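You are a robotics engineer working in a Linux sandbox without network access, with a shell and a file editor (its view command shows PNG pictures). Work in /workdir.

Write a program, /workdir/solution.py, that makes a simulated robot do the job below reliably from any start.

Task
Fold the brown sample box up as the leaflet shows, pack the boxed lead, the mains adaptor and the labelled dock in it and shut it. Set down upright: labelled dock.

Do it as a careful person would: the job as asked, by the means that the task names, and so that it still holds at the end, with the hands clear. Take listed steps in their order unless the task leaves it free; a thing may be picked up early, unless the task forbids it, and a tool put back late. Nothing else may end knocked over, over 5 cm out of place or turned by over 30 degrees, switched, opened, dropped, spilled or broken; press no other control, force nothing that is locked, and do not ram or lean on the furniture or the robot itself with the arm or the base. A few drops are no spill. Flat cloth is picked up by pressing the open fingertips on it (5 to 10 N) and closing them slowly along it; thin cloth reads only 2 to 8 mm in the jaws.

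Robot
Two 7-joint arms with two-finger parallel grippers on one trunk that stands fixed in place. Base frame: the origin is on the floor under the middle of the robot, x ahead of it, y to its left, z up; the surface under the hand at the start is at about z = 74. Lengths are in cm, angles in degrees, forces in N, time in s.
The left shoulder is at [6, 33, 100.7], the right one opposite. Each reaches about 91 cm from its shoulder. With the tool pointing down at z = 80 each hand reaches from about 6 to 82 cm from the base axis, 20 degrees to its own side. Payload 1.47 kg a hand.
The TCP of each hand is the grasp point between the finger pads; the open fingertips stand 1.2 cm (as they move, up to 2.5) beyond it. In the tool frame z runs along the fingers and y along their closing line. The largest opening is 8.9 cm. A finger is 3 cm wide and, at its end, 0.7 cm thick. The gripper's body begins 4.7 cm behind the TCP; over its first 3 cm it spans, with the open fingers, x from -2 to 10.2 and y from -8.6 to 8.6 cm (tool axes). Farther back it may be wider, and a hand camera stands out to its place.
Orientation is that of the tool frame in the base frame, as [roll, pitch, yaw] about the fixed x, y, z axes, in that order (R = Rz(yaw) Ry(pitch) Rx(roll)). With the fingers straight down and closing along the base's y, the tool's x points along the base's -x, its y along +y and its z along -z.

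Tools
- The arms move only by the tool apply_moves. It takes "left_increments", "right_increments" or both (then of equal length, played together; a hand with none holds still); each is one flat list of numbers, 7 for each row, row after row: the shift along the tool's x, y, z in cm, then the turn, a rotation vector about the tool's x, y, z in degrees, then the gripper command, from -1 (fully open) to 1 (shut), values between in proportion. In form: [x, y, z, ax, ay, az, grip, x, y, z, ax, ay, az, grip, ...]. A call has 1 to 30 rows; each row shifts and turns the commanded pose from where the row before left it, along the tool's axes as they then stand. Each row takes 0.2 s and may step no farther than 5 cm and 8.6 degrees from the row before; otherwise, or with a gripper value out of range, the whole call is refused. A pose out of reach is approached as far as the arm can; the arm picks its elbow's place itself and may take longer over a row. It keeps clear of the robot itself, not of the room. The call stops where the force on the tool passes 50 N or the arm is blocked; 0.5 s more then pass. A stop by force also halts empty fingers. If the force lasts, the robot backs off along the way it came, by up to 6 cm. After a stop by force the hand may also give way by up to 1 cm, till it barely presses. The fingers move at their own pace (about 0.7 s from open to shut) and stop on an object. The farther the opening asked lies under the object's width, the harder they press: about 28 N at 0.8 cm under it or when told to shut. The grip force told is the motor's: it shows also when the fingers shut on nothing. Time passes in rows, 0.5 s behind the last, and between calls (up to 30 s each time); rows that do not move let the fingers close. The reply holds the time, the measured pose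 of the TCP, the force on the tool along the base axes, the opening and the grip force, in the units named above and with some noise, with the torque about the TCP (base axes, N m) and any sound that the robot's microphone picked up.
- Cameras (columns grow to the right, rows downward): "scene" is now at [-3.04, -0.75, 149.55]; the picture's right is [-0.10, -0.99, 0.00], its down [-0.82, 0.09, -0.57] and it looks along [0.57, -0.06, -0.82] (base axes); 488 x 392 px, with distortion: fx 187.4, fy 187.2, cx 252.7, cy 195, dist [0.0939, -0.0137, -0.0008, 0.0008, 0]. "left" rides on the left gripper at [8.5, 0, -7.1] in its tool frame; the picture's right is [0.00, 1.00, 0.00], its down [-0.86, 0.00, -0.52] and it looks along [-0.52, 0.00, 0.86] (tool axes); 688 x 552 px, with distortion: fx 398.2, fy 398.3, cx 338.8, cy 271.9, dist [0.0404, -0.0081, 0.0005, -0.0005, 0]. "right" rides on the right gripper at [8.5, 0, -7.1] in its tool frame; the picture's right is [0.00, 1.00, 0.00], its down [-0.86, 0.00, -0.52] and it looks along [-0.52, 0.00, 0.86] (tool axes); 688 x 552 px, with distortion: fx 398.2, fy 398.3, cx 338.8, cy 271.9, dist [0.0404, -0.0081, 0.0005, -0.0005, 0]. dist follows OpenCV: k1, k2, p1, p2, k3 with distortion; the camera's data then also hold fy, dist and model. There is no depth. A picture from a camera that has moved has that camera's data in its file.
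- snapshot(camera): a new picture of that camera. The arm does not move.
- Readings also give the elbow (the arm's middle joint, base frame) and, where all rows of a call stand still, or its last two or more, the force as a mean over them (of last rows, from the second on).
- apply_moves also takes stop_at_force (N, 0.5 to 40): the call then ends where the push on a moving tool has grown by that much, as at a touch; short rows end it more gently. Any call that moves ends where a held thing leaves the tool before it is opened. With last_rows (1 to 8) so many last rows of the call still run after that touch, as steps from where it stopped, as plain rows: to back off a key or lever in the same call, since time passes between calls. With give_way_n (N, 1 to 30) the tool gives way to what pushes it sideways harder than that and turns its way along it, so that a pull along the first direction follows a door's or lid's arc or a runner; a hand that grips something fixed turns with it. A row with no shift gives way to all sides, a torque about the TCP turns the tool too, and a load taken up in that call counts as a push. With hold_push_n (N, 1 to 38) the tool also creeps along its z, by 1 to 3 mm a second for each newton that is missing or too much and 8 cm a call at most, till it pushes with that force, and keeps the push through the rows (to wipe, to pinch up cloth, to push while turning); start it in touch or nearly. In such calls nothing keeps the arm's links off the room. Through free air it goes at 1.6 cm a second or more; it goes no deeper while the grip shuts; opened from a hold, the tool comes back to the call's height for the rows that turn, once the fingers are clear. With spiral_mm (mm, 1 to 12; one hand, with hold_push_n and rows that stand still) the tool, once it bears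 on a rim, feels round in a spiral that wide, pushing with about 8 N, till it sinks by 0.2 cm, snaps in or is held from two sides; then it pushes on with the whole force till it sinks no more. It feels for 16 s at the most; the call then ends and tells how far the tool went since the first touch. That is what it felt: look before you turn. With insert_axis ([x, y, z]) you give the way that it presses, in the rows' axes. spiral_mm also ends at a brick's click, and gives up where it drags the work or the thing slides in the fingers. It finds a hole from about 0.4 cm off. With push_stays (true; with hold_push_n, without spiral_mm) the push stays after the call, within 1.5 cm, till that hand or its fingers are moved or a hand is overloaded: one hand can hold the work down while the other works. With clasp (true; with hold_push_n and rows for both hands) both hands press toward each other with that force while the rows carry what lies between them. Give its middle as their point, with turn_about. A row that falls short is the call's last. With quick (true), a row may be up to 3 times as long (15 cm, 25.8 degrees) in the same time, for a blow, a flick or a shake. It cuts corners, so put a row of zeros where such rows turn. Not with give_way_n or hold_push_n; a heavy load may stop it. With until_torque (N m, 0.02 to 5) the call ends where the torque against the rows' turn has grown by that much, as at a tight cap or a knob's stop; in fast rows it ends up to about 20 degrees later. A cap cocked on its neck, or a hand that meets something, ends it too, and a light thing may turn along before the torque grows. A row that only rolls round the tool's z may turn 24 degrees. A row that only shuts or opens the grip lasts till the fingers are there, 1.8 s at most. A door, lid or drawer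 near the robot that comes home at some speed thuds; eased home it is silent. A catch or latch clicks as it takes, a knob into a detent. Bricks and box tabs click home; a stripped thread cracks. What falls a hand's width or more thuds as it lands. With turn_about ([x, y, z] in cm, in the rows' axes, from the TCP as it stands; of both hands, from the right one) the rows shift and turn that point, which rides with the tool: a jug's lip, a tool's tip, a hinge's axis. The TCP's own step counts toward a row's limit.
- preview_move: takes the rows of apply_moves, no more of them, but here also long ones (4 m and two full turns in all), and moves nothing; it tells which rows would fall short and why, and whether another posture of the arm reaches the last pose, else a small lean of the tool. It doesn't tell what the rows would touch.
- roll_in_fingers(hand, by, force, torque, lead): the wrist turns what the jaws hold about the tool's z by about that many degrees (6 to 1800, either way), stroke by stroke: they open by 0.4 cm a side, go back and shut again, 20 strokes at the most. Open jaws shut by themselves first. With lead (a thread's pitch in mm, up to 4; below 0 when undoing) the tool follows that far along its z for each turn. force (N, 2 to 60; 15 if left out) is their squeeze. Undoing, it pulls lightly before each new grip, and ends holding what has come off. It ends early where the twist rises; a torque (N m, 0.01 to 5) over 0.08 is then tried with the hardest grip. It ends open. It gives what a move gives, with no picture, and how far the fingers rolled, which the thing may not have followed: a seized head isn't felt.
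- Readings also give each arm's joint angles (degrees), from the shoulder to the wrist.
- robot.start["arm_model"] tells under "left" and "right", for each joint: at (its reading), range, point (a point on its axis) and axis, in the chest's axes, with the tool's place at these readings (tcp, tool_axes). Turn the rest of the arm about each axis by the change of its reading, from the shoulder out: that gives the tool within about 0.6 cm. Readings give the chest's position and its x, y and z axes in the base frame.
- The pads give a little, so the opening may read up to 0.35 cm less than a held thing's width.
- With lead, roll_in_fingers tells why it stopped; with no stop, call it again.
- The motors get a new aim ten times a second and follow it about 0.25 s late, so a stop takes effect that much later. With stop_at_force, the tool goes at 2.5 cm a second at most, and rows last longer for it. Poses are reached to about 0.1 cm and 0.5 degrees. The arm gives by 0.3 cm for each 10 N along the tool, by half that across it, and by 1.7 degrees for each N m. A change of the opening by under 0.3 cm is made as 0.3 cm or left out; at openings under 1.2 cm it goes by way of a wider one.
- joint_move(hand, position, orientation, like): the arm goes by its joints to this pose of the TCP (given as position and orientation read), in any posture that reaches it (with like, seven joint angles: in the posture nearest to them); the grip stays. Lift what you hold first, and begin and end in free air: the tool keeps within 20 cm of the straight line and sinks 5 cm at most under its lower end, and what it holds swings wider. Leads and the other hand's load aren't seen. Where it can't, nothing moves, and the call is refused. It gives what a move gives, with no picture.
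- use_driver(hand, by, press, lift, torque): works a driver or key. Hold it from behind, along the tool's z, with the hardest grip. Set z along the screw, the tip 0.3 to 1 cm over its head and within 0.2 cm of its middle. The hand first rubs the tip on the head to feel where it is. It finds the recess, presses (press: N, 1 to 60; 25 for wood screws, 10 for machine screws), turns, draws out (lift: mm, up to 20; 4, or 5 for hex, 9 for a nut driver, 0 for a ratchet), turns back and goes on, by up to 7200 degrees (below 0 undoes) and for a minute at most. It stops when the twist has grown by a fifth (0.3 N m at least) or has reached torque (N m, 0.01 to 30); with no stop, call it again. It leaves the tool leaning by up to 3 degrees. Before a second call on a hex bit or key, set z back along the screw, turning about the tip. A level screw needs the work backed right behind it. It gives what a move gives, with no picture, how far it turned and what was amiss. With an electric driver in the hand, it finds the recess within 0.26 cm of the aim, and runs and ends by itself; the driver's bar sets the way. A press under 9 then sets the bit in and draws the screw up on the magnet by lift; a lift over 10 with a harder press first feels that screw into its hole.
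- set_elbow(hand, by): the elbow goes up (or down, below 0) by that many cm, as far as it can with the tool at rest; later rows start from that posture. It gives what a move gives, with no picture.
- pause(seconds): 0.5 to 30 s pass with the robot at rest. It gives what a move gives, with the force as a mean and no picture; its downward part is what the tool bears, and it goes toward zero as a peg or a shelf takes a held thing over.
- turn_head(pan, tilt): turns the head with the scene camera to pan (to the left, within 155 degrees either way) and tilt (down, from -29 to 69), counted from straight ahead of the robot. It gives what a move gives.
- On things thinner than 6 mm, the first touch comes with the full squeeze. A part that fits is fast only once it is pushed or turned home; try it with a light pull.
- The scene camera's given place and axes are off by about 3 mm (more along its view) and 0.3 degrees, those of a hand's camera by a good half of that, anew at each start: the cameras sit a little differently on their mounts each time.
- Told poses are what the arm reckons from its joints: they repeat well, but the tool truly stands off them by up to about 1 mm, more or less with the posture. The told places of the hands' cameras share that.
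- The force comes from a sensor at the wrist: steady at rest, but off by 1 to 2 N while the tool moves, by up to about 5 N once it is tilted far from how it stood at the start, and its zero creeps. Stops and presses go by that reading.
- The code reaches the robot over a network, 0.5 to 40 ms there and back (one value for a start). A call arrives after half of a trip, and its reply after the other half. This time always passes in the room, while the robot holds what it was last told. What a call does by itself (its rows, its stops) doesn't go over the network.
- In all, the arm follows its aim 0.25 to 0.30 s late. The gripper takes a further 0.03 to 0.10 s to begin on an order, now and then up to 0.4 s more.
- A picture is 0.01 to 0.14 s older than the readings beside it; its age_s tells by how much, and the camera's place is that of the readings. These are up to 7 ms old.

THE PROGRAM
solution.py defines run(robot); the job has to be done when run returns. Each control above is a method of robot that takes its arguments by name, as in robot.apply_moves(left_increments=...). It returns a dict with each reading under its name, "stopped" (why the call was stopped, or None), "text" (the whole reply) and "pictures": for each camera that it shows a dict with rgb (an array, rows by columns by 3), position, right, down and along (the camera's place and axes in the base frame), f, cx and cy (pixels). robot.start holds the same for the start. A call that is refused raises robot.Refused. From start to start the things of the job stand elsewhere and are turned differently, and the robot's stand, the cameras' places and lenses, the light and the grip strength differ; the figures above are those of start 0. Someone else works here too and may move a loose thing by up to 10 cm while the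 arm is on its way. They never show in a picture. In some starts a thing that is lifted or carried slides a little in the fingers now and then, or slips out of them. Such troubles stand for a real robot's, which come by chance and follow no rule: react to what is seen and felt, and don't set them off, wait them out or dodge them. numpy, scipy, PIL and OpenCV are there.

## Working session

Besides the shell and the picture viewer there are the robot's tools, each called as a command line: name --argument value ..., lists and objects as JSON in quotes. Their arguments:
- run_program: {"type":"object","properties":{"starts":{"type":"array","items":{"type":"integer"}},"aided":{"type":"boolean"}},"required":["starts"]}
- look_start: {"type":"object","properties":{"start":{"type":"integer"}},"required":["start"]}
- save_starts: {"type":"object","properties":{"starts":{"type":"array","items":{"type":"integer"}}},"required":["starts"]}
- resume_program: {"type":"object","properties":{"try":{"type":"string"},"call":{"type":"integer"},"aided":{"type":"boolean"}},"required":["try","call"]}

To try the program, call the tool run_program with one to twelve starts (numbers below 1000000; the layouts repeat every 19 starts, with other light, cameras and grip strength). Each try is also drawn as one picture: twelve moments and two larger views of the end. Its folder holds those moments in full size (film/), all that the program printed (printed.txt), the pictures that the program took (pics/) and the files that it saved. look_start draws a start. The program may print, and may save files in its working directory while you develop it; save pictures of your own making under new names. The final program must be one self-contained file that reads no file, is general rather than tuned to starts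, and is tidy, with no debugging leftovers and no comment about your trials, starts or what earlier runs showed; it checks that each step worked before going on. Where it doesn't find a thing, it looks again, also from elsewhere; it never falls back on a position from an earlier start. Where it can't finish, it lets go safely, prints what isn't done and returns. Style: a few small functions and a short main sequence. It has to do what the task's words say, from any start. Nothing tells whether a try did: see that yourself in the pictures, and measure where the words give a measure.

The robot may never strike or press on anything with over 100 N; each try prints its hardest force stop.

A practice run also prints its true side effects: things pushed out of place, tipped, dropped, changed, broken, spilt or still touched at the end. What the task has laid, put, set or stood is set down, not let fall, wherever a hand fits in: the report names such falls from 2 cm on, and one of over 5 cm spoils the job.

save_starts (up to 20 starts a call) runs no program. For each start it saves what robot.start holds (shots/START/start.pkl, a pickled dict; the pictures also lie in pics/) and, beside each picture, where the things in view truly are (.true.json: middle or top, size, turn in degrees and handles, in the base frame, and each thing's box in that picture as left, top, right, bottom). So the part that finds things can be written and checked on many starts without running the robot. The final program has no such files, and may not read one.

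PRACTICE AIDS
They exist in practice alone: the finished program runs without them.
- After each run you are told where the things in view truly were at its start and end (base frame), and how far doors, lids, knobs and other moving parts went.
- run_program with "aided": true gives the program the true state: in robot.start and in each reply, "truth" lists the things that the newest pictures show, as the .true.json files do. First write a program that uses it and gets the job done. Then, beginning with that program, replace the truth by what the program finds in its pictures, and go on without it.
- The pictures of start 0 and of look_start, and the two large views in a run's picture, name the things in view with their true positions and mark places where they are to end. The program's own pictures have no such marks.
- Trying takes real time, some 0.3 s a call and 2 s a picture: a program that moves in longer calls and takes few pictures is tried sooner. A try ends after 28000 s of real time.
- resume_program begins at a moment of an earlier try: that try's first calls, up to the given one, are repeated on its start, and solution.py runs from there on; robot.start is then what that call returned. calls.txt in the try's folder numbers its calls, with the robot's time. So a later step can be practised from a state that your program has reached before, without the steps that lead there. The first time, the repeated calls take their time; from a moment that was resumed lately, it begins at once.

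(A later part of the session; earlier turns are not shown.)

```bash
cd /workdir; ls; cat src/a_geometry.py src/b_vision.py
```

```text
cases.pkl
ct.py
dev.py
devlib.py
dry.py
ed.py
exp.py
it1.py
it2.py
it3.py
it4.py
it5.py
it6.py
it7.py
k1.py
k2.py
k3.py
k4.py
k5.py
k6.py
kin.py
kt.py
lg.sh
lib.py
mk.py
mk.sh
old_solution_040.py
ops.py
pics
rf.py
rl.sh
runs
shots
solution.py
src
start0
sub.py
summ.py
t1.py
t2.py
t3.py
t4.py
t5.py
t6.py
t7.py
t8.py
t9.py
v.png
vt.py
"""Fold a flat mailer box, pack a lead, an adaptor and a dock in it and shut it.

Lengths are in cm, angles in degrees, forces in N. Box axes: the origin lies on the table
under the middle of the base, u points to the front wall, v along it and z up.
"""
import contextlib
import re

import cv2
import numpy as np
from scipy.spatial.transform import Rotation

TABLE = 74.0
X, Y, Z = np.eye(3)
HALF = 0.15                     # half the card's thickness
FLOOR = 0.35                    # height of the floors of the tray and of the box
# size: foot, top and height; squeeze: how far under its width it is gripped; place: u and the distance beyond the box's middle
ITEMS = {
    "boxed lead": dict(colour="blue", size=((7.7, 4.5), (7.7, 4.5), 2.0), width=4.6, squeeze=0.5, place=(0.0, 3.9)),
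    "mains adaptor": dict(colour="white", size=((3.9, 3.2), (4.3, 3.5), 2.6), width=3.8, squeeze=1.2, place=(3.6, -3.8)),
    "labelled dock": dict(colour="black", size=((6.3, 4.0), (5.5, 2.5), 4.8), width=4.3, squeeze=1.2, place=(-3.3, -3.8)),
}


class Trouble(Exception):
    """A step did not work."""


# ---------------------------------------------------------------- geometry

def cs(angle):
    return np.array([np.cos(np.radians(angle)), np.sin(np.radians(angle))])


def rot(axis, angle):
    return Rotation.from_rotvec(np.multiply(axis, angle), degrees=True).as_matrix()


def down(camera):
    """Tool axes with the fingers straight down and the hand camera toward `camera`."""
    return np.c_[camera, np.cross(camera, Z), -Z]


def wrap(angle):
    return (angle + 180) % 360 - 180


def mirrored(half):
    return half + [(u, -v) for u, v in half[::-1]]


def blank_panels():
    """name: (parent, point on its crease, outward direction, outline), all as the card lies flat."""
    panels = {
        "base": (None, (-8.65, 0), X, mirrored([(-8.65, 11.15), (8.65, 11.15)])),
        "front": ("base", (8.65, 0), X, mirrored([(8.65, 11.3), (14.95, 11.3)])),
        "top": ("front", (14.95, 0), X, mirrored([(14.95, 10.9), (15.68, 10.9)])),
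        "inner": ("top", (15.68, 0), X, mirrored([(15.68, 10.9), (21.8, 10.6), (21.8, 7.7), (22.05, 7.6),
                                                  (22.05, 4.6), (21.8, 4.5)])),
        "back": ("base", (-8.65, 0), -X, mirrored([(-8.65, 11.2), (-14.95, 11.2)])),
        "lid": ("back", (-14.95, 0), -X, mirrored([(-14.95, 10.7), (-31.26, 10.7)])),
        "flap": ("lid", (-31.26, 0), -X, mirrored([(-31.26, 10.2), (-36.7, 9.1)])),
    }
    wing = [(0.7, 0), (0.95, 1.15), (1.65, 2.3), (3.0, 3.4), (6.7, 5.55), (13.55, 5.55), (15.6, 0)]
    ear = [(8.32, 11.45), (14.3, 11.45), (14.3, 16.25), (12.35, 17.3), (8.32, 17.3)]
    for s in (1, -1):
        side = [(-8.32, 11.15), (8.32, 11.15), (8.32, 17.5), (-8.32, 17.5)]
        panels["side", s] = ("base", (0, s * 11.15), s * Y, [(u, s * v) for u, v in side])
        panels["wing", s] = ("lid", (0, s * 10.7), s * Y, [(-14.95 - a, s * (10.7 + d)) for a, d in wing])
        for e in (1, -1):
            panels["ear", e, s] = (("side", s), (e * 8.32, 0), e * X, [(e * u, s * v) for u, v in ear])
    return panels


PANELS = blank_panels()


def placed(state):
    """The origin and the axes of the thing that `state` describes."""
    return np.array([state["x"], state["y"], TABLE]), rot(Z, state["yaw"])


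def box_solids(state):
    """Each panel as a slab: the corners of its two faces, in the base frame."""
    frames, solids = {None: placed(state)}, []
    for name, (parent, crease, outward, outline) in PANELS.items():
        origin, axes = frames[parent]
        pivot, bend = np.array([*crease, HALF]), rot(np.cross(outward, Z), state[name])
        origin, axes = frames[name] = origin + axes @ (pivot - bend @ pivot), axes @ bend
        solids.append(origin + np.array([[(u, v, z) for u, v in outline] for z in (0, 2 * HALF)]) @ axes.T)
    return solids


def item_solids(state):
    """An item as one block, from the length and width of its foot and top and its height."""
    origin, axes = placed(state)
    foot, top, height = state["size"]
    corners = np.array([(1, 1), (1, -1), (-1, -1), (-1, 1)]) / 2
    faces = [np.c_[corners * foot, [FLOOR] * 4], np.c_[corners * top, [FLOOR + height] * 4]]
    return [origin + np.array(faces) @ axes.T]

# ---------------------------------------------------------------- vision

MAP_CORNER, MAP_STEP, MAP_SIZE = np.array([8.0, -62.0]), 0.125, (740, 1140)
MOUNT_ERROR = {"scene": (0.3,) * 3 + (0.3,) * 3, "left": (0.2,) * 3 + (0.2,) * 3, "right": (0.2,) * 3 + (0.2,) * 3}


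def colour_classes(rgb, mat_pixels):
    """Masks by colour, judged against the blue mat so that light and colour cast drop out."""
    r, g, b = np.log(rgb + 4).transpose(2, 0, 1)
    mat_r, mat_g, mat_b = np.log(np.median(mat_pixels, axis=0) + 4)
    warm, green = r - b - (mat_r - mat_b), g - (r + b) / 2 - (mat_g - (mat_r + mat_b) / 2)
    level = np.log(rgb.max(2) + 4) - mat_b
    return {"mat": warm < 0.35,
            "card": (warm > 1.08) & (warm < 1.8) & (abs(green + 0.04) < 0.15),
            "yellow": (warm > 1.0) & (green > 0.1),
            "cool": warm < 1.08,
            "blue": warm < 0.8,
            "teal": (warm < 0.75) & (level > -0.45) & (cv2.GaussianBlur(green + 0.17 * warm, (0, 0), 1.5) > 0.035),
            "white": (abs(warm - 0.9) < 0.17) & (level > -0.2),
            "dim": level < -0.55,
            "black": (warm > 0.55) & (level < -0.7)}


def tidied(mask, line, gap):
    """The mask without lines and gaps under these widths, in pixels."""
    disc = lambda size: cv2.getStructuringElement(cv2.MORPH_ELLIPSE, (size, size))
    return cv2.morphologyEx(cv2.morphologyEx(np.uint8(mask), cv2.MORPH_OPEN, disc(line)), cv2.MORPH_CLOSE, disc(gap))


def patches(mask, least, most):
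    """The connected parts of a mask with an area between these, in square cm."""
    count, labels, boxes, _ = cv2.connectedComponentsWithStats(np.uint8(mask), connectivity=4)
    return [labels == i for i in range(1, count) if least < boxes[i, 4] * MAP_STEP ** 2 < most]


def hull(mask):
    corners = cv2.findNonZero(np.uint8(mask))
    canvas = np.zeros(mask.shape, np.uint8)
    return (canvas if corners is None else cv2.fillConvexPoly(canvas, cv2.convexHull(corners), 1)) > 0


class View:
    """A picture laid flat on the table, where every outline is a shadow cast from the camera."""

    def __init__(self, camera, picture):
        self.camera, self.eye = camera, np.array(picture["position"], float)
        self.axes = np.array([picture[k] for k in ("right", "down", "along")], float)
        self.f = picture["f"]
        lens = np.array([[self.f, 0, picture["cx"]], [0, picture.get("fy", self.f), picture["cy"]], [0, 0, 1]])
        rgb = np.ascontiguousarray(picture["rgb"], np.float32)
        rgb = cv2.undistort(cv2.GaussianBlur(rgb, (0, 0), 0.7), lens, np.array(picture.get("dist", [0.0] * 5), float))
        to_camera = self.axes @ np.c_[MAP_STEP * X, MAP_STEP * Y, np.array([*MAP_CORNER, TABLE]) - self.eye]
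        self.rgb = cv2.warpPerspective(rgb, lens @ to_camera, MAP_SIZE, flags=cv2.INTER_LINEAR | cv2.WARP_INVERSE_MAP)
        rows, columns = np.ogrid[:MAP_SIZE[1], :MAP_SIZE[0]]
        seen = (to_camera[2, 0] * columns + to_camera[2, 1] * rows + to_camera[2, 2] > 5) & (self.rgb.max(2) > 12)
        blue = rgb[rgb[..., 2] > 1.5 * rgb[..., 0] + 6]
        classes = colour_classes(self.rgb, blue if len(blue) > 200 else [(55, 90, 120)])
        self.mask = {name: (mask & seen).astype(np.float32) for name, mask in classes.items()}
        self.warmth = self.rgb[..., 0] - self.rgb[..., 2]

    def shadow(self, points, state):
        """Map pixels of points, allowing for how the camera really sits on its mount."""
        error = np.array([state[self.camera, i] for i in range(6)]).reshape(2, 3) @ self.axes
        rays = (points - self.eye - error[0]) @ rot(error[1], 1)
        drop = np.maximum(-rays[..., 2:], 1.0)
        return (self.eye[:2] + rays[..., :2] * (self.eye[2] - TABLE) / drop - MAP_CORNER) / MAP_STEP

    def silhouette(self, solids, state):
        canvas = np.zeros(MAP_SIZE[::-1], np.uint8)
        for solid in solids:
            faces = np.round(16 * self.shadow(solid, state)).astype(np.int32)
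            rims = np.stack([faces[0], np.roll(faces[0], 1, 0), np.roll(faces[1], 1, 0), faces[1]], 1)
            for polygon in (*faces, *rims):
                cv2.fillPoly(canvas, [polygon], 1, shift=4)
        return canvas

    def evidence(self):
        return self.mask["card"] - self.mask["mat"]


def sample(image, pixels):
    pixels = pixels.astype(np.float32)
    return cv2.remap(image, pixels[..., 0], pixels[..., 1], cv2.INTER_LINEAR)


def edge_segments(solids):
    return np.concatenate([np.stack([face, np.roll(face, 1, 0)], 1) for solid in solids for face in solid])


def outline_points(view, solids, state):
    """Points on the model's outline: their segment, their place along it, their pixel and the outward normal."""
    segments = edge_segments(solids)
    counts = np.round(np.linalg.norm(segments[:, 1] - segments[:, 0], axis=1) / 0.8).astype(int)
    index = np.repeat(np.arange(len(counts)), counts)
    share = np.concatenate([(np.arange(n) + 0.5) / max(n, 1) for n in counts])[:, None]
    start, step = segments[index, 0], segments[index, 1] - segments[index, 0]
    pixel = view.shadow(start + share * step, state)
    tangent = view.shadow(start + (share + 0.01) * step, state) - pixel
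    normal = tangent[:, ::-1] * (1, -1) / (np.linalg.norm(tangent, axis=1, keepdims=True) + 1e-9)
    cover = sample(view.silhouette(solids, state).astype(np.float32),
                   pixel[:, None] + np.array([-5, -1.2, 1.2, 5])[:, None] * normal[:, None])
    drop = (cover[:, :2] - cover[:, 2:]).sum(1)
    keep = abs(drop) > 1.6
    return index[keep], share[keep], pixel[keep], (normal * np.sign(drop)[:, None])[keep]


def edge_offsets(view, pixel, normal, span):
    """How many pixels along each normal the card gives way to the mat; nan where it doesn't."""
    gap = int(np.ceil(2.2 * (view.eye[2] - TABLE) / view.f / MAP_STEP))
    steps = np.arange(-span - gap - 3, span + gap + 4)
    line = pixel[:, None] + steps[:, None] * normal[:, None]
    card, mat, warmth = (sample(image, line) for image in (view.mask["card"], view.mask["mat"], view.warmth))
    centres, band = np.flatnonzero(abs(steps) <= span), np.arange(gap + 1, gap + 4)
    clear = np.minimum(card[:, centres[:, None] - band].mean(2), mat[:, centres[:, None] + band].mean(2))
    slope = warmth[:, centres - 1] - warmth[:, centres + 1]
    best = centres[np.argmax((clear > 0.7) * slope, axis=1)]
    rows = np.arange(len(pixel))
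    window = warmth[rows[:, None], best[:, None] + np.arange(-gap - 2, gap + 3)]
    inside = (window - window[:, -1:]) / np.maximum(window[:, :1] - window[:, -1:], 1)
    offsets = steps[best] + np.clip(inside, 0, 1).sum(1) - gap - 2.5
    return np.where(clear[rows, best - centres[0]] > 0.7, offsets, np.nan)


def refine(views, state, spread):
    """Fit the entries of `state` named in `spread` to the card's edges. Gives the length of edge that fits."""
    keys, sigma = list(spread), np.array(list(spread.values()), float)
    prior = np.array([state[k] for k in keys])
    for span in (14, 10, 6, 4, 3, 3):
        solids = box_solids(state)
        nudged = [{**state, k: state[k] + 0.02} for k in keys]
        models = [edge_segments(box_solids(s)) for s in nudged]
        slopes, misses, fitted = [np.diag(1 / sigma)], [(prior - [state[k] for k in keys]) / sigma], 0
        for view in views:
            index, share, pixel, normal = outline_points(view, solids, state)
            if not len(index):
                continue
            offset = edge_offsets(view, pixel, normal, span)
            moved = [view.shadow(m[index, 0] * (1 - share) + m[index, 1] * share, s) for m, s in zip(models, nudged)]
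            slope = np.einsum("kij,ij->ik", np.array(moved) - pixel, normal) / 0.02
            distance = np.hypot(np.linalg.norm(pixel * MAP_STEP + MAP_CORNER - view.eye[:2], axis=1), view.eye[2] - TABLE)
            weight = 1 / (1 + (2 * offset / span) ** 2) / (1 + 2 * distance / view.f / MAP_STEP)
            found = ~np.isnan(offset)
            slopes.append((slope * weight[:, None])[found])
            misses.append((offset * weight)[found])
            fitted += 0.8 * np.sum(abs(offset[found]) < 2)
        change = np.linalg.lstsq(np.vstack(slopes), np.concatenate(misses), rcond=None)[0]
        for key, step in zip(keys, change):
            state[key] += step
    return fitted


def search_pose(view, evidence, model, state, turns, scale=0.25):
    """Search the whole table for the model's silhouette. Gives the share of it that the evidence bears out."""
    shrink = lambda image: cv2.resize(image, None, fx=scale, fy=scale, interpolation=cv2.INTER_AREA)
    margin, best = 40, (-np.inf,)
    evidence = cv2.copyMakeBorder(shrink(evidence), *[margin] * 4, cv2.BORDER_CONSTANT)
    for yaw in state["yaw"] + np.array(turns):
        shape = view.silhouette(model({**state, "yaw": yaw}), state)
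        halo = cv2.dilate(shape, np.ones((23, 23), np.uint8))
        left, top, width, height = cv2.boundingRect(halo)
        if min(width, height) < 24:
            return 0
        template = shrink((2 * shape.astype(np.float32) - halo)[top:top + height, left:left + width])
        _, score, _, at = cv2.minMaxLoc(cv2.matchTemplate(evidence, template, cv2.TM_CCORR))
        shift = ((np.array(at) - margin) / scale - (left, top)) * MAP_STEP
        best = max(best, (score / scale ** 2 / shape.sum(), yaw, *shift))
    state.update(x=state["x"] + best[2], y=state["y"] + best[3], yaw=wrap(best[1]))
    return best[0]


def search_box(view, state, postures, turns):
    """The place and the posture in which the box best matches a view."""
    def search(posture):
        found = {**state, **posture}
        search_pose(view, evidence, box_solids, found, turns)
        return search_pose(view, evidence, box_solids, found, range(-6, 7, 2)) * view.silhouette(box_solids(found), found).sum(), found
    evidence = view.evidence()
    return max(map(search, postures or [{}]), key=lambda result: result[0])[1]


def fit_box(views, state, doubts, free=()):
    """Change over to crease angles from each list in `doubts` where they match clearly better, and refine."""
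    evidence = [view.evidence() for view in views]

    def score(shape):
        solids = box_solids({**state, **shape})
        return sum(e[v.silhouette(solids, state) > 0].sum() for v, e in zip(views, evidence))
    for shapes in doubts:
        state.update(max([{}, *shapes], key=lambda shape: score(shape) - 150 * bool(shape)))
    spread = {"x": 2, "y": 2, "yaw": 5, **{name: 6 for name in PANELS if state[name]}, **dict(free)}
    fitted, missing = refine(views, state, spread), 0
    for view in views:
        _, _, pixel, normal = outline_points(view, box_solids(state), state)
        if len(pixel):
            missing += 0.8 * sample(view.mask["mat"], (pixel - 6 * normal)[None]).sum()
    return fitted > 30 and missing < 0.12 * fitted


def loose_patches(view, without):
    """The outlines of things on the table that are neither mat nor tray nor card, nor mainly of the colour `without`."""
    mask = {name: image > 0 for name, image in view.mask.items()}
    union = lambda parts: np.any([*parts, np.zeros_like(mask["mat"])], axis=0)
    tray = union(map(hull, patches(tidied(mask["yellow"], 3, 9), 40, np.inf)))
    open_mat = union(patches(mask["mat"] & ~tray, 70, np.inf))
    loose = tidied((mask["cool"] | mask["dim"] & tray) & (~open_mat | mask["teal"]), 3, 9)
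    loose[tidied(tidied(mask[without] & loose, 1, 7), 21, 1) > 0] = 0
    table = hull(tidied(open_mat | tray | mask["card"], 25, 1))
    return [loose & cv2.dilate(np.uint8(patch), np.ones((7, 7))) > 0
            for patch in patches(tidied(loose, 15, 1), 9, 110) if table[patch].mean() > 0.9]


def fit_item(view, item):
    """Where the item best matches a patch of its colour, and how well (0 to 1)."""
    best = item, 0
    for patch in loose_patches(view, "white" if item["colour"] == "black" else "black"):
        if view.mask[item["colour"]][patch].mean() > 0.45:
            found = dict(item)
            for turns, scale in ((range(0, 180, 30), 0.25), (range(0, 180, 9), 0.5), (range(-6, 7, 2), 1)):
                search_pose(view, patch.astype(np.float32), item_solids, found, turns, scale)
            shape = view.silhouette(item_solids(found), found) > 0
            best = max(best, (found, (shape & patch).sum() / (shape | patch).sum()), key=lambda result: result[1])
    return best


def cloth_spot(view, state):
    """Where to hold a cloth that lies over the card: next to the covered part, but off the card. None if it is bare."""
    card = view.silhouette(box_solids(state), state)
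    covered = tidied(card * (view.mask["cool"] > view.mask["mat"]), 19, 1)
    covered[:, :int((40 - MAP_CORNER[0]) / MAP_STEP)] = 0
    if covered.sum() * MAP_STEP ** 2 < 15:
        return None
    beside = np.argwhere(cv2.distanceTransform(1 - card, cv2.DIST_L2, 5) > 4 / MAP_STEP)
    nearest = beside[np.argmin(np.linalg.norm(beside - np.argwhere(covered).mean(0), axis=1))]
    return nearest[::-1] * MAP_STEP + MAP_CORNER


def table_marks(view):
    """The x of the table's near edge, the tray's middle and the y of its left end."""
    mat_columns = np.flatnonzero(view.mask["mat"].mean(0) > 0.25)
    if not len(mat_columns):
        return None
    yellow = view.mask["yellow"][:, mat_columns[0]:mat_columns[0] + int(44 / MAP_STEP)]
    count, _, boxes, middles = cv2.connectedComponentsWithStats(tidied(yellow, 5, 45))
    if count < 2 or boxes[1:, 4].max() * MAP_STEP ** 2 < 80:
        return None
    tray = 1 + np.argmax(boxes[1:, 4])
    edge = MAP_CORNER[0] + mat_columns[0] * MAP_STEP
    return edge, middles[tray] * MAP_STEP + (edge, MAP_CORNER[1]), MAP_CORNER[1] + (boxes[tray, 1] + boxes[tray, 3]) * MAP_STEP


def new_state():
    state = dict.fromkeys([*PANELS, *((camera, i) for camera in MOUNT_ERROR for i in range(6))], 0.0)
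    return {**state, "x": 50.0, "y": 22.0, "yaw": 0.0}
```

```bash
cd /workdir; cat src/c_arms.py src/d_job.py
```

```text
# ---------------------------------------------------------------- arms

OPEN = 8.89
CLEAR = TABLE + 18              # height of the TCP at which a hand may travel
SHOULDER = {"left": (6, 33, 100.7), "right": (6, -33, 100.7)}
PARK = {"left": ((40, 58, 102), (-36, 0, 0, 90, 0, 85, -36)), "right": ((54, -31, 102), (2, 3, 0, 105, 0, 70, 2))}


def reach(opening):
    """How far the fingertips stand beyond the TCP."""
    return np.sqrt(5.5 ** 2 - (3.5465 - (OPEN - opening) / 2) ** 2) - 2.99


def moved(pose, shift=0, turn=np.eye(3), pivot=0):
    """A pose (position, axes, opening) turned about a pivot and shifted."""
    return pivot + shift + turn @ (pose[0] - pivot), turn @ pose[1], pose[2]


def opened(pose, opening):
    return pose[0], pose[1], opening


def backed(pose, distance):
    return moved(pose, -distance * pose[1][:, 2])


def within_reach(hand, pose):
    """The pose, drawn toward the shoulder as far as the arm's length demands."""
    x, y, z = pose[0] - 25 * pose[1][:, 2] - SHOULDER[hand]
    return moved(pose, np.array([x, y, 0]) * min(np.sqrt((70.5 ** 2 - z ** 2) / (x ** 2 + y ** 2)) - 1, 0))


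def between(start, end, share):
    turn = Rotation.from_matrix(start[1].T @ end[1]).as_rotvec()
    axes = start[1] @ Rotation.from_rotvec(share * turn).as_matrix()
    return start[0] + share * (end[0] - start[0]), axes, start[2] + share * (end[2] - start[2])


def increment(start, end):
    turn = Rotation.from_matrix(start[1].T @ end[1]).as_rotvec(degrees=True)
    return np.r_[start[1].T @ (end[0] - start[0]), turn, np.clip(1 - 2 * end[2] / OPEN, -1, 1)]


class Arms:
    """Moves the hands through poses in the base frame."""

    def __init__(self, robot):
        self.robot, self.reading, self.clicked = robot, dict(robot.start), False
        self.aim = {hand: (*self.measured(hand), OPEN) for hand in PARK}

    def call(self, control, **arguments):
        try:
            reply = getattr(self.robot, control)(**arguments)
        except self.robot.Refused as refusal:
            raise Trouble(f"{control} was refused: {refusal}") from None
        self.reading = {**{k: v for k, v in self.reading.items() if "mean" not in k}, **reply}
        self.clicked |= bool(re.search("heard:.*click", reply["text"]))
        return reply

    def measured(self, hand):
        axes = Rotation.from_euler("xyz", self.reading[hand + "_orientation"], degrees=True).as_matrix()
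        return np.array(self.reading[hand + "_position"], float), axes

    def force(self, hand):
        return np.array(self.reading.get(hand + "_mean force", self.reading[hand + "_force"]), float)

    def holds(self, hand):
        return self.reading[hand + "_finger_force"] > 5 and self.reading[hand + "_opening"] > 0.15

    def sync(self, *hands):
        for hand in hands:
            self.aim[hand] = (*self.measured(hand), self.aim[hand][2])

    def rows(self, frames, step, turn):
        rows, last = [], self.aim
        for frame in frames:
            sizes = [abs(increment(last[hand], pose)) for hand, pose in frame.items()]
            count = int(max(max(np.linalg.norm(s[:3]) / step, np.linalg.norm(s[3:6]) / turn) for s in sizes) - 1e-6) + 1
            rows += [{hand: between(last[hand], pose, (i + 1) / count) for hand, pose in frame.items()} for i in range(count)]
            last = frame
        return rows

    def play(self, frames, step=3.0, turn=8.0, settle=0, carrying=False, **options):
        """Go through frames ({hand: pose}). True where the touch asked for in the options ended the move."""
        rows = self.rows(frames + frames[-1:] * settle, step, turn)
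        while rows:
            hands, poses = list(rows[0]), [self.aim] + rows[:30]
            increments = {hand + "_increments": np.ravel([increment(a[hand], b[hand]) for a, b in zip(poses, poses[1:])]).tolist()
                          for hand in hands}
            reply = self.call("apply_moves", **increments, **options)
            stopped, short = reply["stopped"] or "", re.search(".*out of reach.*", reply["text"])
            row = re.search(r"row (\d+)", stopped)
            done = min(int(row[1]) if row else 30, len(rows), 30)
            self.aim.update(rows[done - 1])
            rows = rows[done:]
            if stopped or short or "hold_push_n" in options:
                self.sync(*hands)
            if "as much as was asked" in stopped:
                return True
            if short or stopped and (carrying or "left the tool" not in stopped):
                raise Trouble(stopped or short[0])
            if stopped:
                rows = self.rows(rows or [poses[-1]], step, turn)
        return False

    def move(self, hand, *poses, **options):
        return self.play([{hand: pose} for pose in poses], **options)

    def grip(self, hand, opening):
        self.move(hand, opened(self.aim[hand], opening), settle=3)

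    def rise(self, hand, height=CLEAR):
        pose, lift = self.aim[hand], height - self.aim[hand][0][2]
        if lift > 2:
            self.move(hand, moved(pose, lift / 2 * Z), within_reach(hand, moved(pose, lift * Z)), settle=1)
            self.sync(hand)

    def travel(self, hand, goal):
        """Up, across and down; a wide turn goes by way of the camera pointing ahead."""
        self.rise(hand)
        start = self.aim[hand]
        over = within_reach(hand, moved(goal, max(start[0][2] - goal[0][2], CLEAR - goal[0][2], 0) * Z))
        via = [((start[0] + over[0]) / 2, down(X), goal[2])] if start[1][:, 0] @ goal[1][:, 0] < -0.3 else []
        self.move(hand, *via, over, goal, step=4, settle=1)

    def swing(self, hand, pose, posture):
        """Go by the joints, in the posture nearest to the given one."""
        angles = Rotation.from_matrix(pose[1]).as_euler("xyz", degrees=True)
        self.call("joint_move", hand=hand, position=pose[0].tolist(), orientation=angles.tolist(), like=list(map(float, posture)))
        self.sync(hand)

    def straddle(self, hand, pose, approach=6.5):
        """Slide the open fingers over an edge of the card."""
        self.travel(hand, backed(pose, approach))
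        if self.move(hand, pose, step=0.5, stop_at_force=8):
            raise Trouble("the fingers came down on the card")

    def press(self, hand, pose, force):
        """Set the fingertips down on what lies just under `pose` and leave them pushing straight down."""
        self.travel(hand, moved(pose, 7 * Z))
        self.move(hand, pose, step=0.5, stop_at_force=10)
        if self.measured(hand)[0][2] > pose[0][2] + 1.5:
            raise Trouble("something is in the fingers' way")
        self.move(hand, self.aim[hand], settle=7 + 8 * (force > 30), hold_push_n=force, push_stays=True, insert_axis=(-self.aim[hand][1][2]).tolist())

    def park(self, *hands):
        for hand in hands:
            if self.holds(hand):
                self.grip(hand, min(self.reading[hand + "_opening"] + 2, OPEN))
            self.rise(hand)
        for hand in hands:
            position, posture = PARK[hand]
            if np.linalg.norm(self.aim[hand][0] - position) > 2:
                self.rise(hand, position[2] - 4)
                self.swing(hand, (np.array(position), down(X)), posture)


# ---------------------------------------------------------------- the robot at the box

class Job(Arms):
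    """The arms together with what is known of the box and the table."""

    def __init__(self, robot):
        super().__init__(robot)
        self.state, self.shapes, self.postures = new_state(), [], []
        self.edge = self.tray = self.tray_end = None

    @property
    def far(self):
        """The sign of v on the side of the box away from the robot."""
        return -np.sign(self.state["yaw"])

    def hand(self, end):
        """The hand at the front (1) or back (-1) end of the box."""
        return "left" if end * self.state["yaw"] > 0 else "right"

    def end(self, hand):
        return 1 if hand == self.hand(1) else -1

    def point(self, point):
        origin, box = placed(self.state)
        return origin + box @ point

    def axis(self, direction):
        return placed(self.state)[1] @ direction

    def pose(self, point, axes, opening=0.0, spot=(0, 0, 0)):
        """The pose that puts `spot` (tool axes, from the middle of the fingertips) at `point` (box axes)."""
        axes = self.axis(axes)
        return self.point(point) - axes @ (spot + reach(opening) * Z), axes, opening

    def finger(self, u, z, lean=0, opening=0.0, forward=0.0):
        """On the centre line, the jaws closing along u, the wrist leaning toward the front."""
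        return self.pose((u, 0, z), rot(Y, lean) @ down(self.far * Y), opening, (0, self.far * forward, 0))

    def view(self, camera):
        view = View(camera, self.call("snapshot", camera=camera)["pictures"][camera])
        view.mask["card"][:, :int(((self.edge or 9) - MAP_CORNER[0]) / MAP_STEP)] = 0
        return view

    def above(self, hand, u, camera=None):
        camera = self.end(hand) * X if camera is None else camera
        self.travel(hand, within_reach(hand, self.pose((u, 0, 24), down(camera))))
        return self.view(hand)

    def fits(self, *views, free=()):
        """Fit the box to the views, trying the shapes that it may have now; a bad fit changes nothing."""
        state = dict(self.state)
        good = fit_box(views, state, [self.postures, self.shapes], free)
        self.state.update(state if good else {})
        return good

    def check(self, *views, free=()):
        if not self.fits(*views, free=free):
            raise Trouble("the box is not where it was")

    def confirm(self):
        """Make sure from the head's camera that nothing has moved the box."""
        state = dict(self.state)
        if not fit_box([self.view("scene")], state, []) or np.linalg.norm(placed(state)[0] - placed(self.state)[0]) > 1.3:
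            raise Trouble("the box is not where it was")

    def look(self, hand, u, camera=None):
        """Measure the box from a hand above it and from the head."""
        self.check(self.above(hand, u, camera), self.view("scene"))

    def survey(self):
        """With the hands out of the way, search the whole table for the box and the tray."""
        self.park("left", "right")
        for pan, tilt in ((8, 55), (25, 50), (-10, 60)):
            self.call("turn_head", pan=pan, tilt=tilt)
            view = self.view("scene")
            self.state = search_box(view, self.state, self.postures, range(0, 360, 5) if self.edge is None else range(-40, 41, 5))
            marks = table_marks(view)
            if marks and self.fits(view):
                self.edge, self.tray, self.tray_end = marks
                return
        raise Trouble("the box or the tray is not to be seen")

    def insist(self, action, tries=3):
        """Repeat an action till it tells that its result shows; after trouble, find the box anew."""
        for attempt in range(tries):
            try:
                if action(attempt):
                    return
                trouble = Trouble("it does not stay as it should")
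            except Trouble as error:
                trouble = error
                self.survey()
                self.play([{hand: opened(self.aim[hand], OPEN) for hand in PARK}], settle=3)
            print("Not yet:", trouble)
        raise trouble

    def station(self, name):
        """Where the middle of the base is to lie, so that the hands reach and the card stays off the tray."""
        lid_to_tray = self.state["yaw"] > 0
        near = max(48, self.edge + 21.5)
        y = max(25, self.tray_end + 40) if lid_to_tray else max(21, self.tray_end + 26)
        lid_x, pack_x = max(43.5 if lid_to_tray else 47, self.edge + 19.5), max(43, self.edge + 7)
        lid_y, pack_y = (y, max(64 - pack_x, self.tray_end + 34)) if lid_to_tray else (self.tray_end + 18,) * 2
        return np.array({"near": (near, y), "work": (min(near, 53), y), "lid": (lid_x, lid_y), "pack": (pack_x, pack_y)}[name])

    def astray(self, station, slack=1):
        """The shift and the turn that would bring the box to a station; None if it is there."""
        shift = np.r_[self.station(station) - (self.state["x"], self.state["y"]), 0]
        turn = 90 * np.sign(self.state["yaw"]) - self.state["yaw"]
        return (shift, turn) if max(abs(shift[0]) / 1.4, abs(shift[1]) / 2, abs(turn) / 4) > slack else None

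    def drag(self, hands, shift, turn, **options):
        middle = self.point((0, 0, 0))
        frames = [{hand: moved(self.aim[hand], share * shift, rot(Z, share * turn), middle) for hand in hands}
                  for share in np.linspace(0, 1, 7)[1:]]
        self.play(frames, step=0.7, turn=2, settle=1, **options)
        self.state.update(x=middle[0] + shift[0], y=middle[1] + shift[1], yaw=self.state["yaw"] + turn)

    def touch(self, end):
        """Press on one end of the card, as far out as the hand reaches and the table bears it."""
        def overreach(u):
            place = self.point((u, 0, 0))[:2]
            return max(self.edge + 4 - place[0], 0) + max(np.linalg.norm(place - SHOULDER[self.hand(end)][:2]) - 64, 0)
        places = (-34, -29, -24, -19) if end < 0 else (19, 12, 5, -2) if self.state["front"] < 5 else (-2,)
        self.pin(self.hand(end), self.finger(min(places, key=overreach), 0.8, 15 * end), 12)

    def slide_to(self, station, slack=1):
        """Draw the card over the table, a fingertip on each of its ends."""
        for _ in range(4):
            if not (way := self.astray(station, slack)):
                return
            self.touch(1)
            self.touch(-1)
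            self.confirm()
            self.drag(PARK, *way, hold_push_n=12)
            self.survey()
        raise Trouble("the card does not slide to its place")

    def tipped(self, pose, angle):
        """A pose turned about the crease of the back wall, as the base rises."""
        return moved(pose, turn=rot(self.axis(Y), -angle), pivot=self.point((-8.65, 0, HALF)))

    def take_front_wall(self):
        """Pinch the double front wall with the left hand and set the base flat."""
        self.park("right")
        self.look("left", 5 * self.end("left"))
        grip, tilt = self.finger(8.3, 2.5, opening=3.5), self.state["base"]
        self.straddle("left", self.tipped(grip, tilt))
        self.grip("left", 0.3)
        if not 0.5 < self.reading["left_opening"] < 1.6:
            raise Trouble("the front wall is not in the fingers")
        self.move("left", *[self.tipped(opened(grip, 0.3), angle) for angle in np.linspace(tilt, 0, 5)], step=1.5)
        self.state["base"] = 0

    def carry_to(self, station, flat=False):
        """Move the standing box by its front wall."""
        for _ in range(3):
            if not self.astray(station) and not (flat and self.state["base"] > 2):
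                return
            self.take_front_wall()
            if way := self.astray(station):
                self.drag(["left"], *way)
            self.grip("left", 3)
            self.survey()
        raise Trouble("the box does not come to its place")

    def pin(self, hand, pose, force):
        """Press with one hand, the other making room first."""
        other = self.hand(-self.end(hand))
        if self.end(other) * self.axis(X) @ (self.aim[other][0] - pose[0]) < 18:
            self.park(other)
        self.press(hand, pose, force)

    def hold(self, hand, u, force, v=0):
        """Pin the card to the table, leaning away from the other hand."""
        end = self.end(hand)
        self.pin(hand, self.pose((u, v, 0.7), rot(Y, 30 * end) @ down(end * X), spot=(1.6, 0, 0)), force)


class Panel:
    """A panel that lies on the table, worked by the back of the shut fingers."""

    def __init__(self, job, hand, crease, outward, length):
        self.job, self.hand, self.crease, self.outward, self.length = job, hand, np.array([*crease, 0]), outward, length
        self.axes = down(job.end(hand) * X if outward[1] else job.far * Y)
        self.back = -0.6 * np.sign(self.axes[:, 1] @ outward) * Y

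    def at(self, r, z):
        return self.job.pose(self.crease + r * self.outward + z * Z, self.axes, spot=self.back)

    def arc(self, angle):
        """The pose that holds the panel at this angle: by its edge while it is low, later by its face."""
        if angle < 90:
            r, z = self.length * cs(angle)
            return self.at(r + HALF + 0.3, max(0.5, z - 2.4))
        return self.at(*((0, HALF) + min(5, self.length - 0.6) * cs(angle) + HALF * cs(angle - 90)))

    def corner(self, side):
        position, axes, _ = self.job.aim[self.hand]
        return position + axes @ (self.back + 1.6 * side * X + reach(0) * Z)

    def prise(self, push=10):
        """Push on the edge, rock the finger so that a corner gets under it, and lift till the crease gives."""
        job, hand = self.job, self.hand
        outward, along = job.axis(self.outward), job.axis(self.axes[:, 0])
        swivel = np.cross(along, outward)
        corner = job.point(self.crease + (self.length + 0.9) * self.outward) - 1.6 * along
        start = moved(self.at(self.length + 0.9, 0.5), turn=rot(swivel, 5), pivot=corner)
        job.travel(hand, moved(start, 7 * Z))
        if job.move(hand, start, step=0.5, stop_at_force=8):
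            raise Trouble("something is in the fingers' way")
        job.move(hand, start, settle=1)
        zero = job.force(hand)
        on_table = {"hold_push_n": float(np.clip(4 + zero[2], 1, 8))}
        job.move(hand, moved(start, -0.4 * Z), step=0.15, settle=1)
        job.move(hand, job.aim[hand], settle=3, **on_table)
        for stroke in range(8):
            felt = job.force(hand) - zero
            lack = push - (felt @ outward - 0.4 * felt[2])
            if lack < 1.5:
                break
            job.move(hand, moved(job.aim[hand], -(min(0.6, 0.06 * lack) if stroke else 0.9) * outward), step=0.1, settle=1, **on_table)
        job.move(hand, moved(job.aim[hand], 0.1 * Z, rot(np.cross(Z, along), 10), self.corner(1)), turn=2.5)
        job.move(hand, moved(job.aim[hand], 0.1 * Z + 0.25 * outward, rot(swivel, -10), self.corner(-1)), turn=2.5)
        first = np.degrees(0.6 / self.length)
        shifts = [self.length * (cs(angle) - cs(first)) @ np.array([outward, Z]) for angle in np.linspace(first, 53, 16)[1:]]
        job.move(hand, *[moved(job.aim[hand], shift) for shift in shifts], step=0.6)
        job.move(hand, moved(job.aim[hand], 4 * outward), step=1, settle=1)
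        job.sync(hand)

    def sweep(self, top):
        """Get behind the lifted edge and push the panel up to `top`."""
        job, hand = self.job, self.hand
        job.travel(hand, self.at(self.length + 1, 1.2))
        job.move(hand, *map(self.arc, np.arange(25, top, 5)), self.arc(top), step=1, settle=2)

    def fold(self, top):
        """Bend the panel past where it is to rest, let the crease take, and draw the finger off."""
        self.sweep(top)
        self.job.call("pause", seconds=5)
        self.job.move(self.hand, *map(self.arc, np.linspace(top, 90, 4)), self.at(2, 6), self.at(2, 11), step=2)
```

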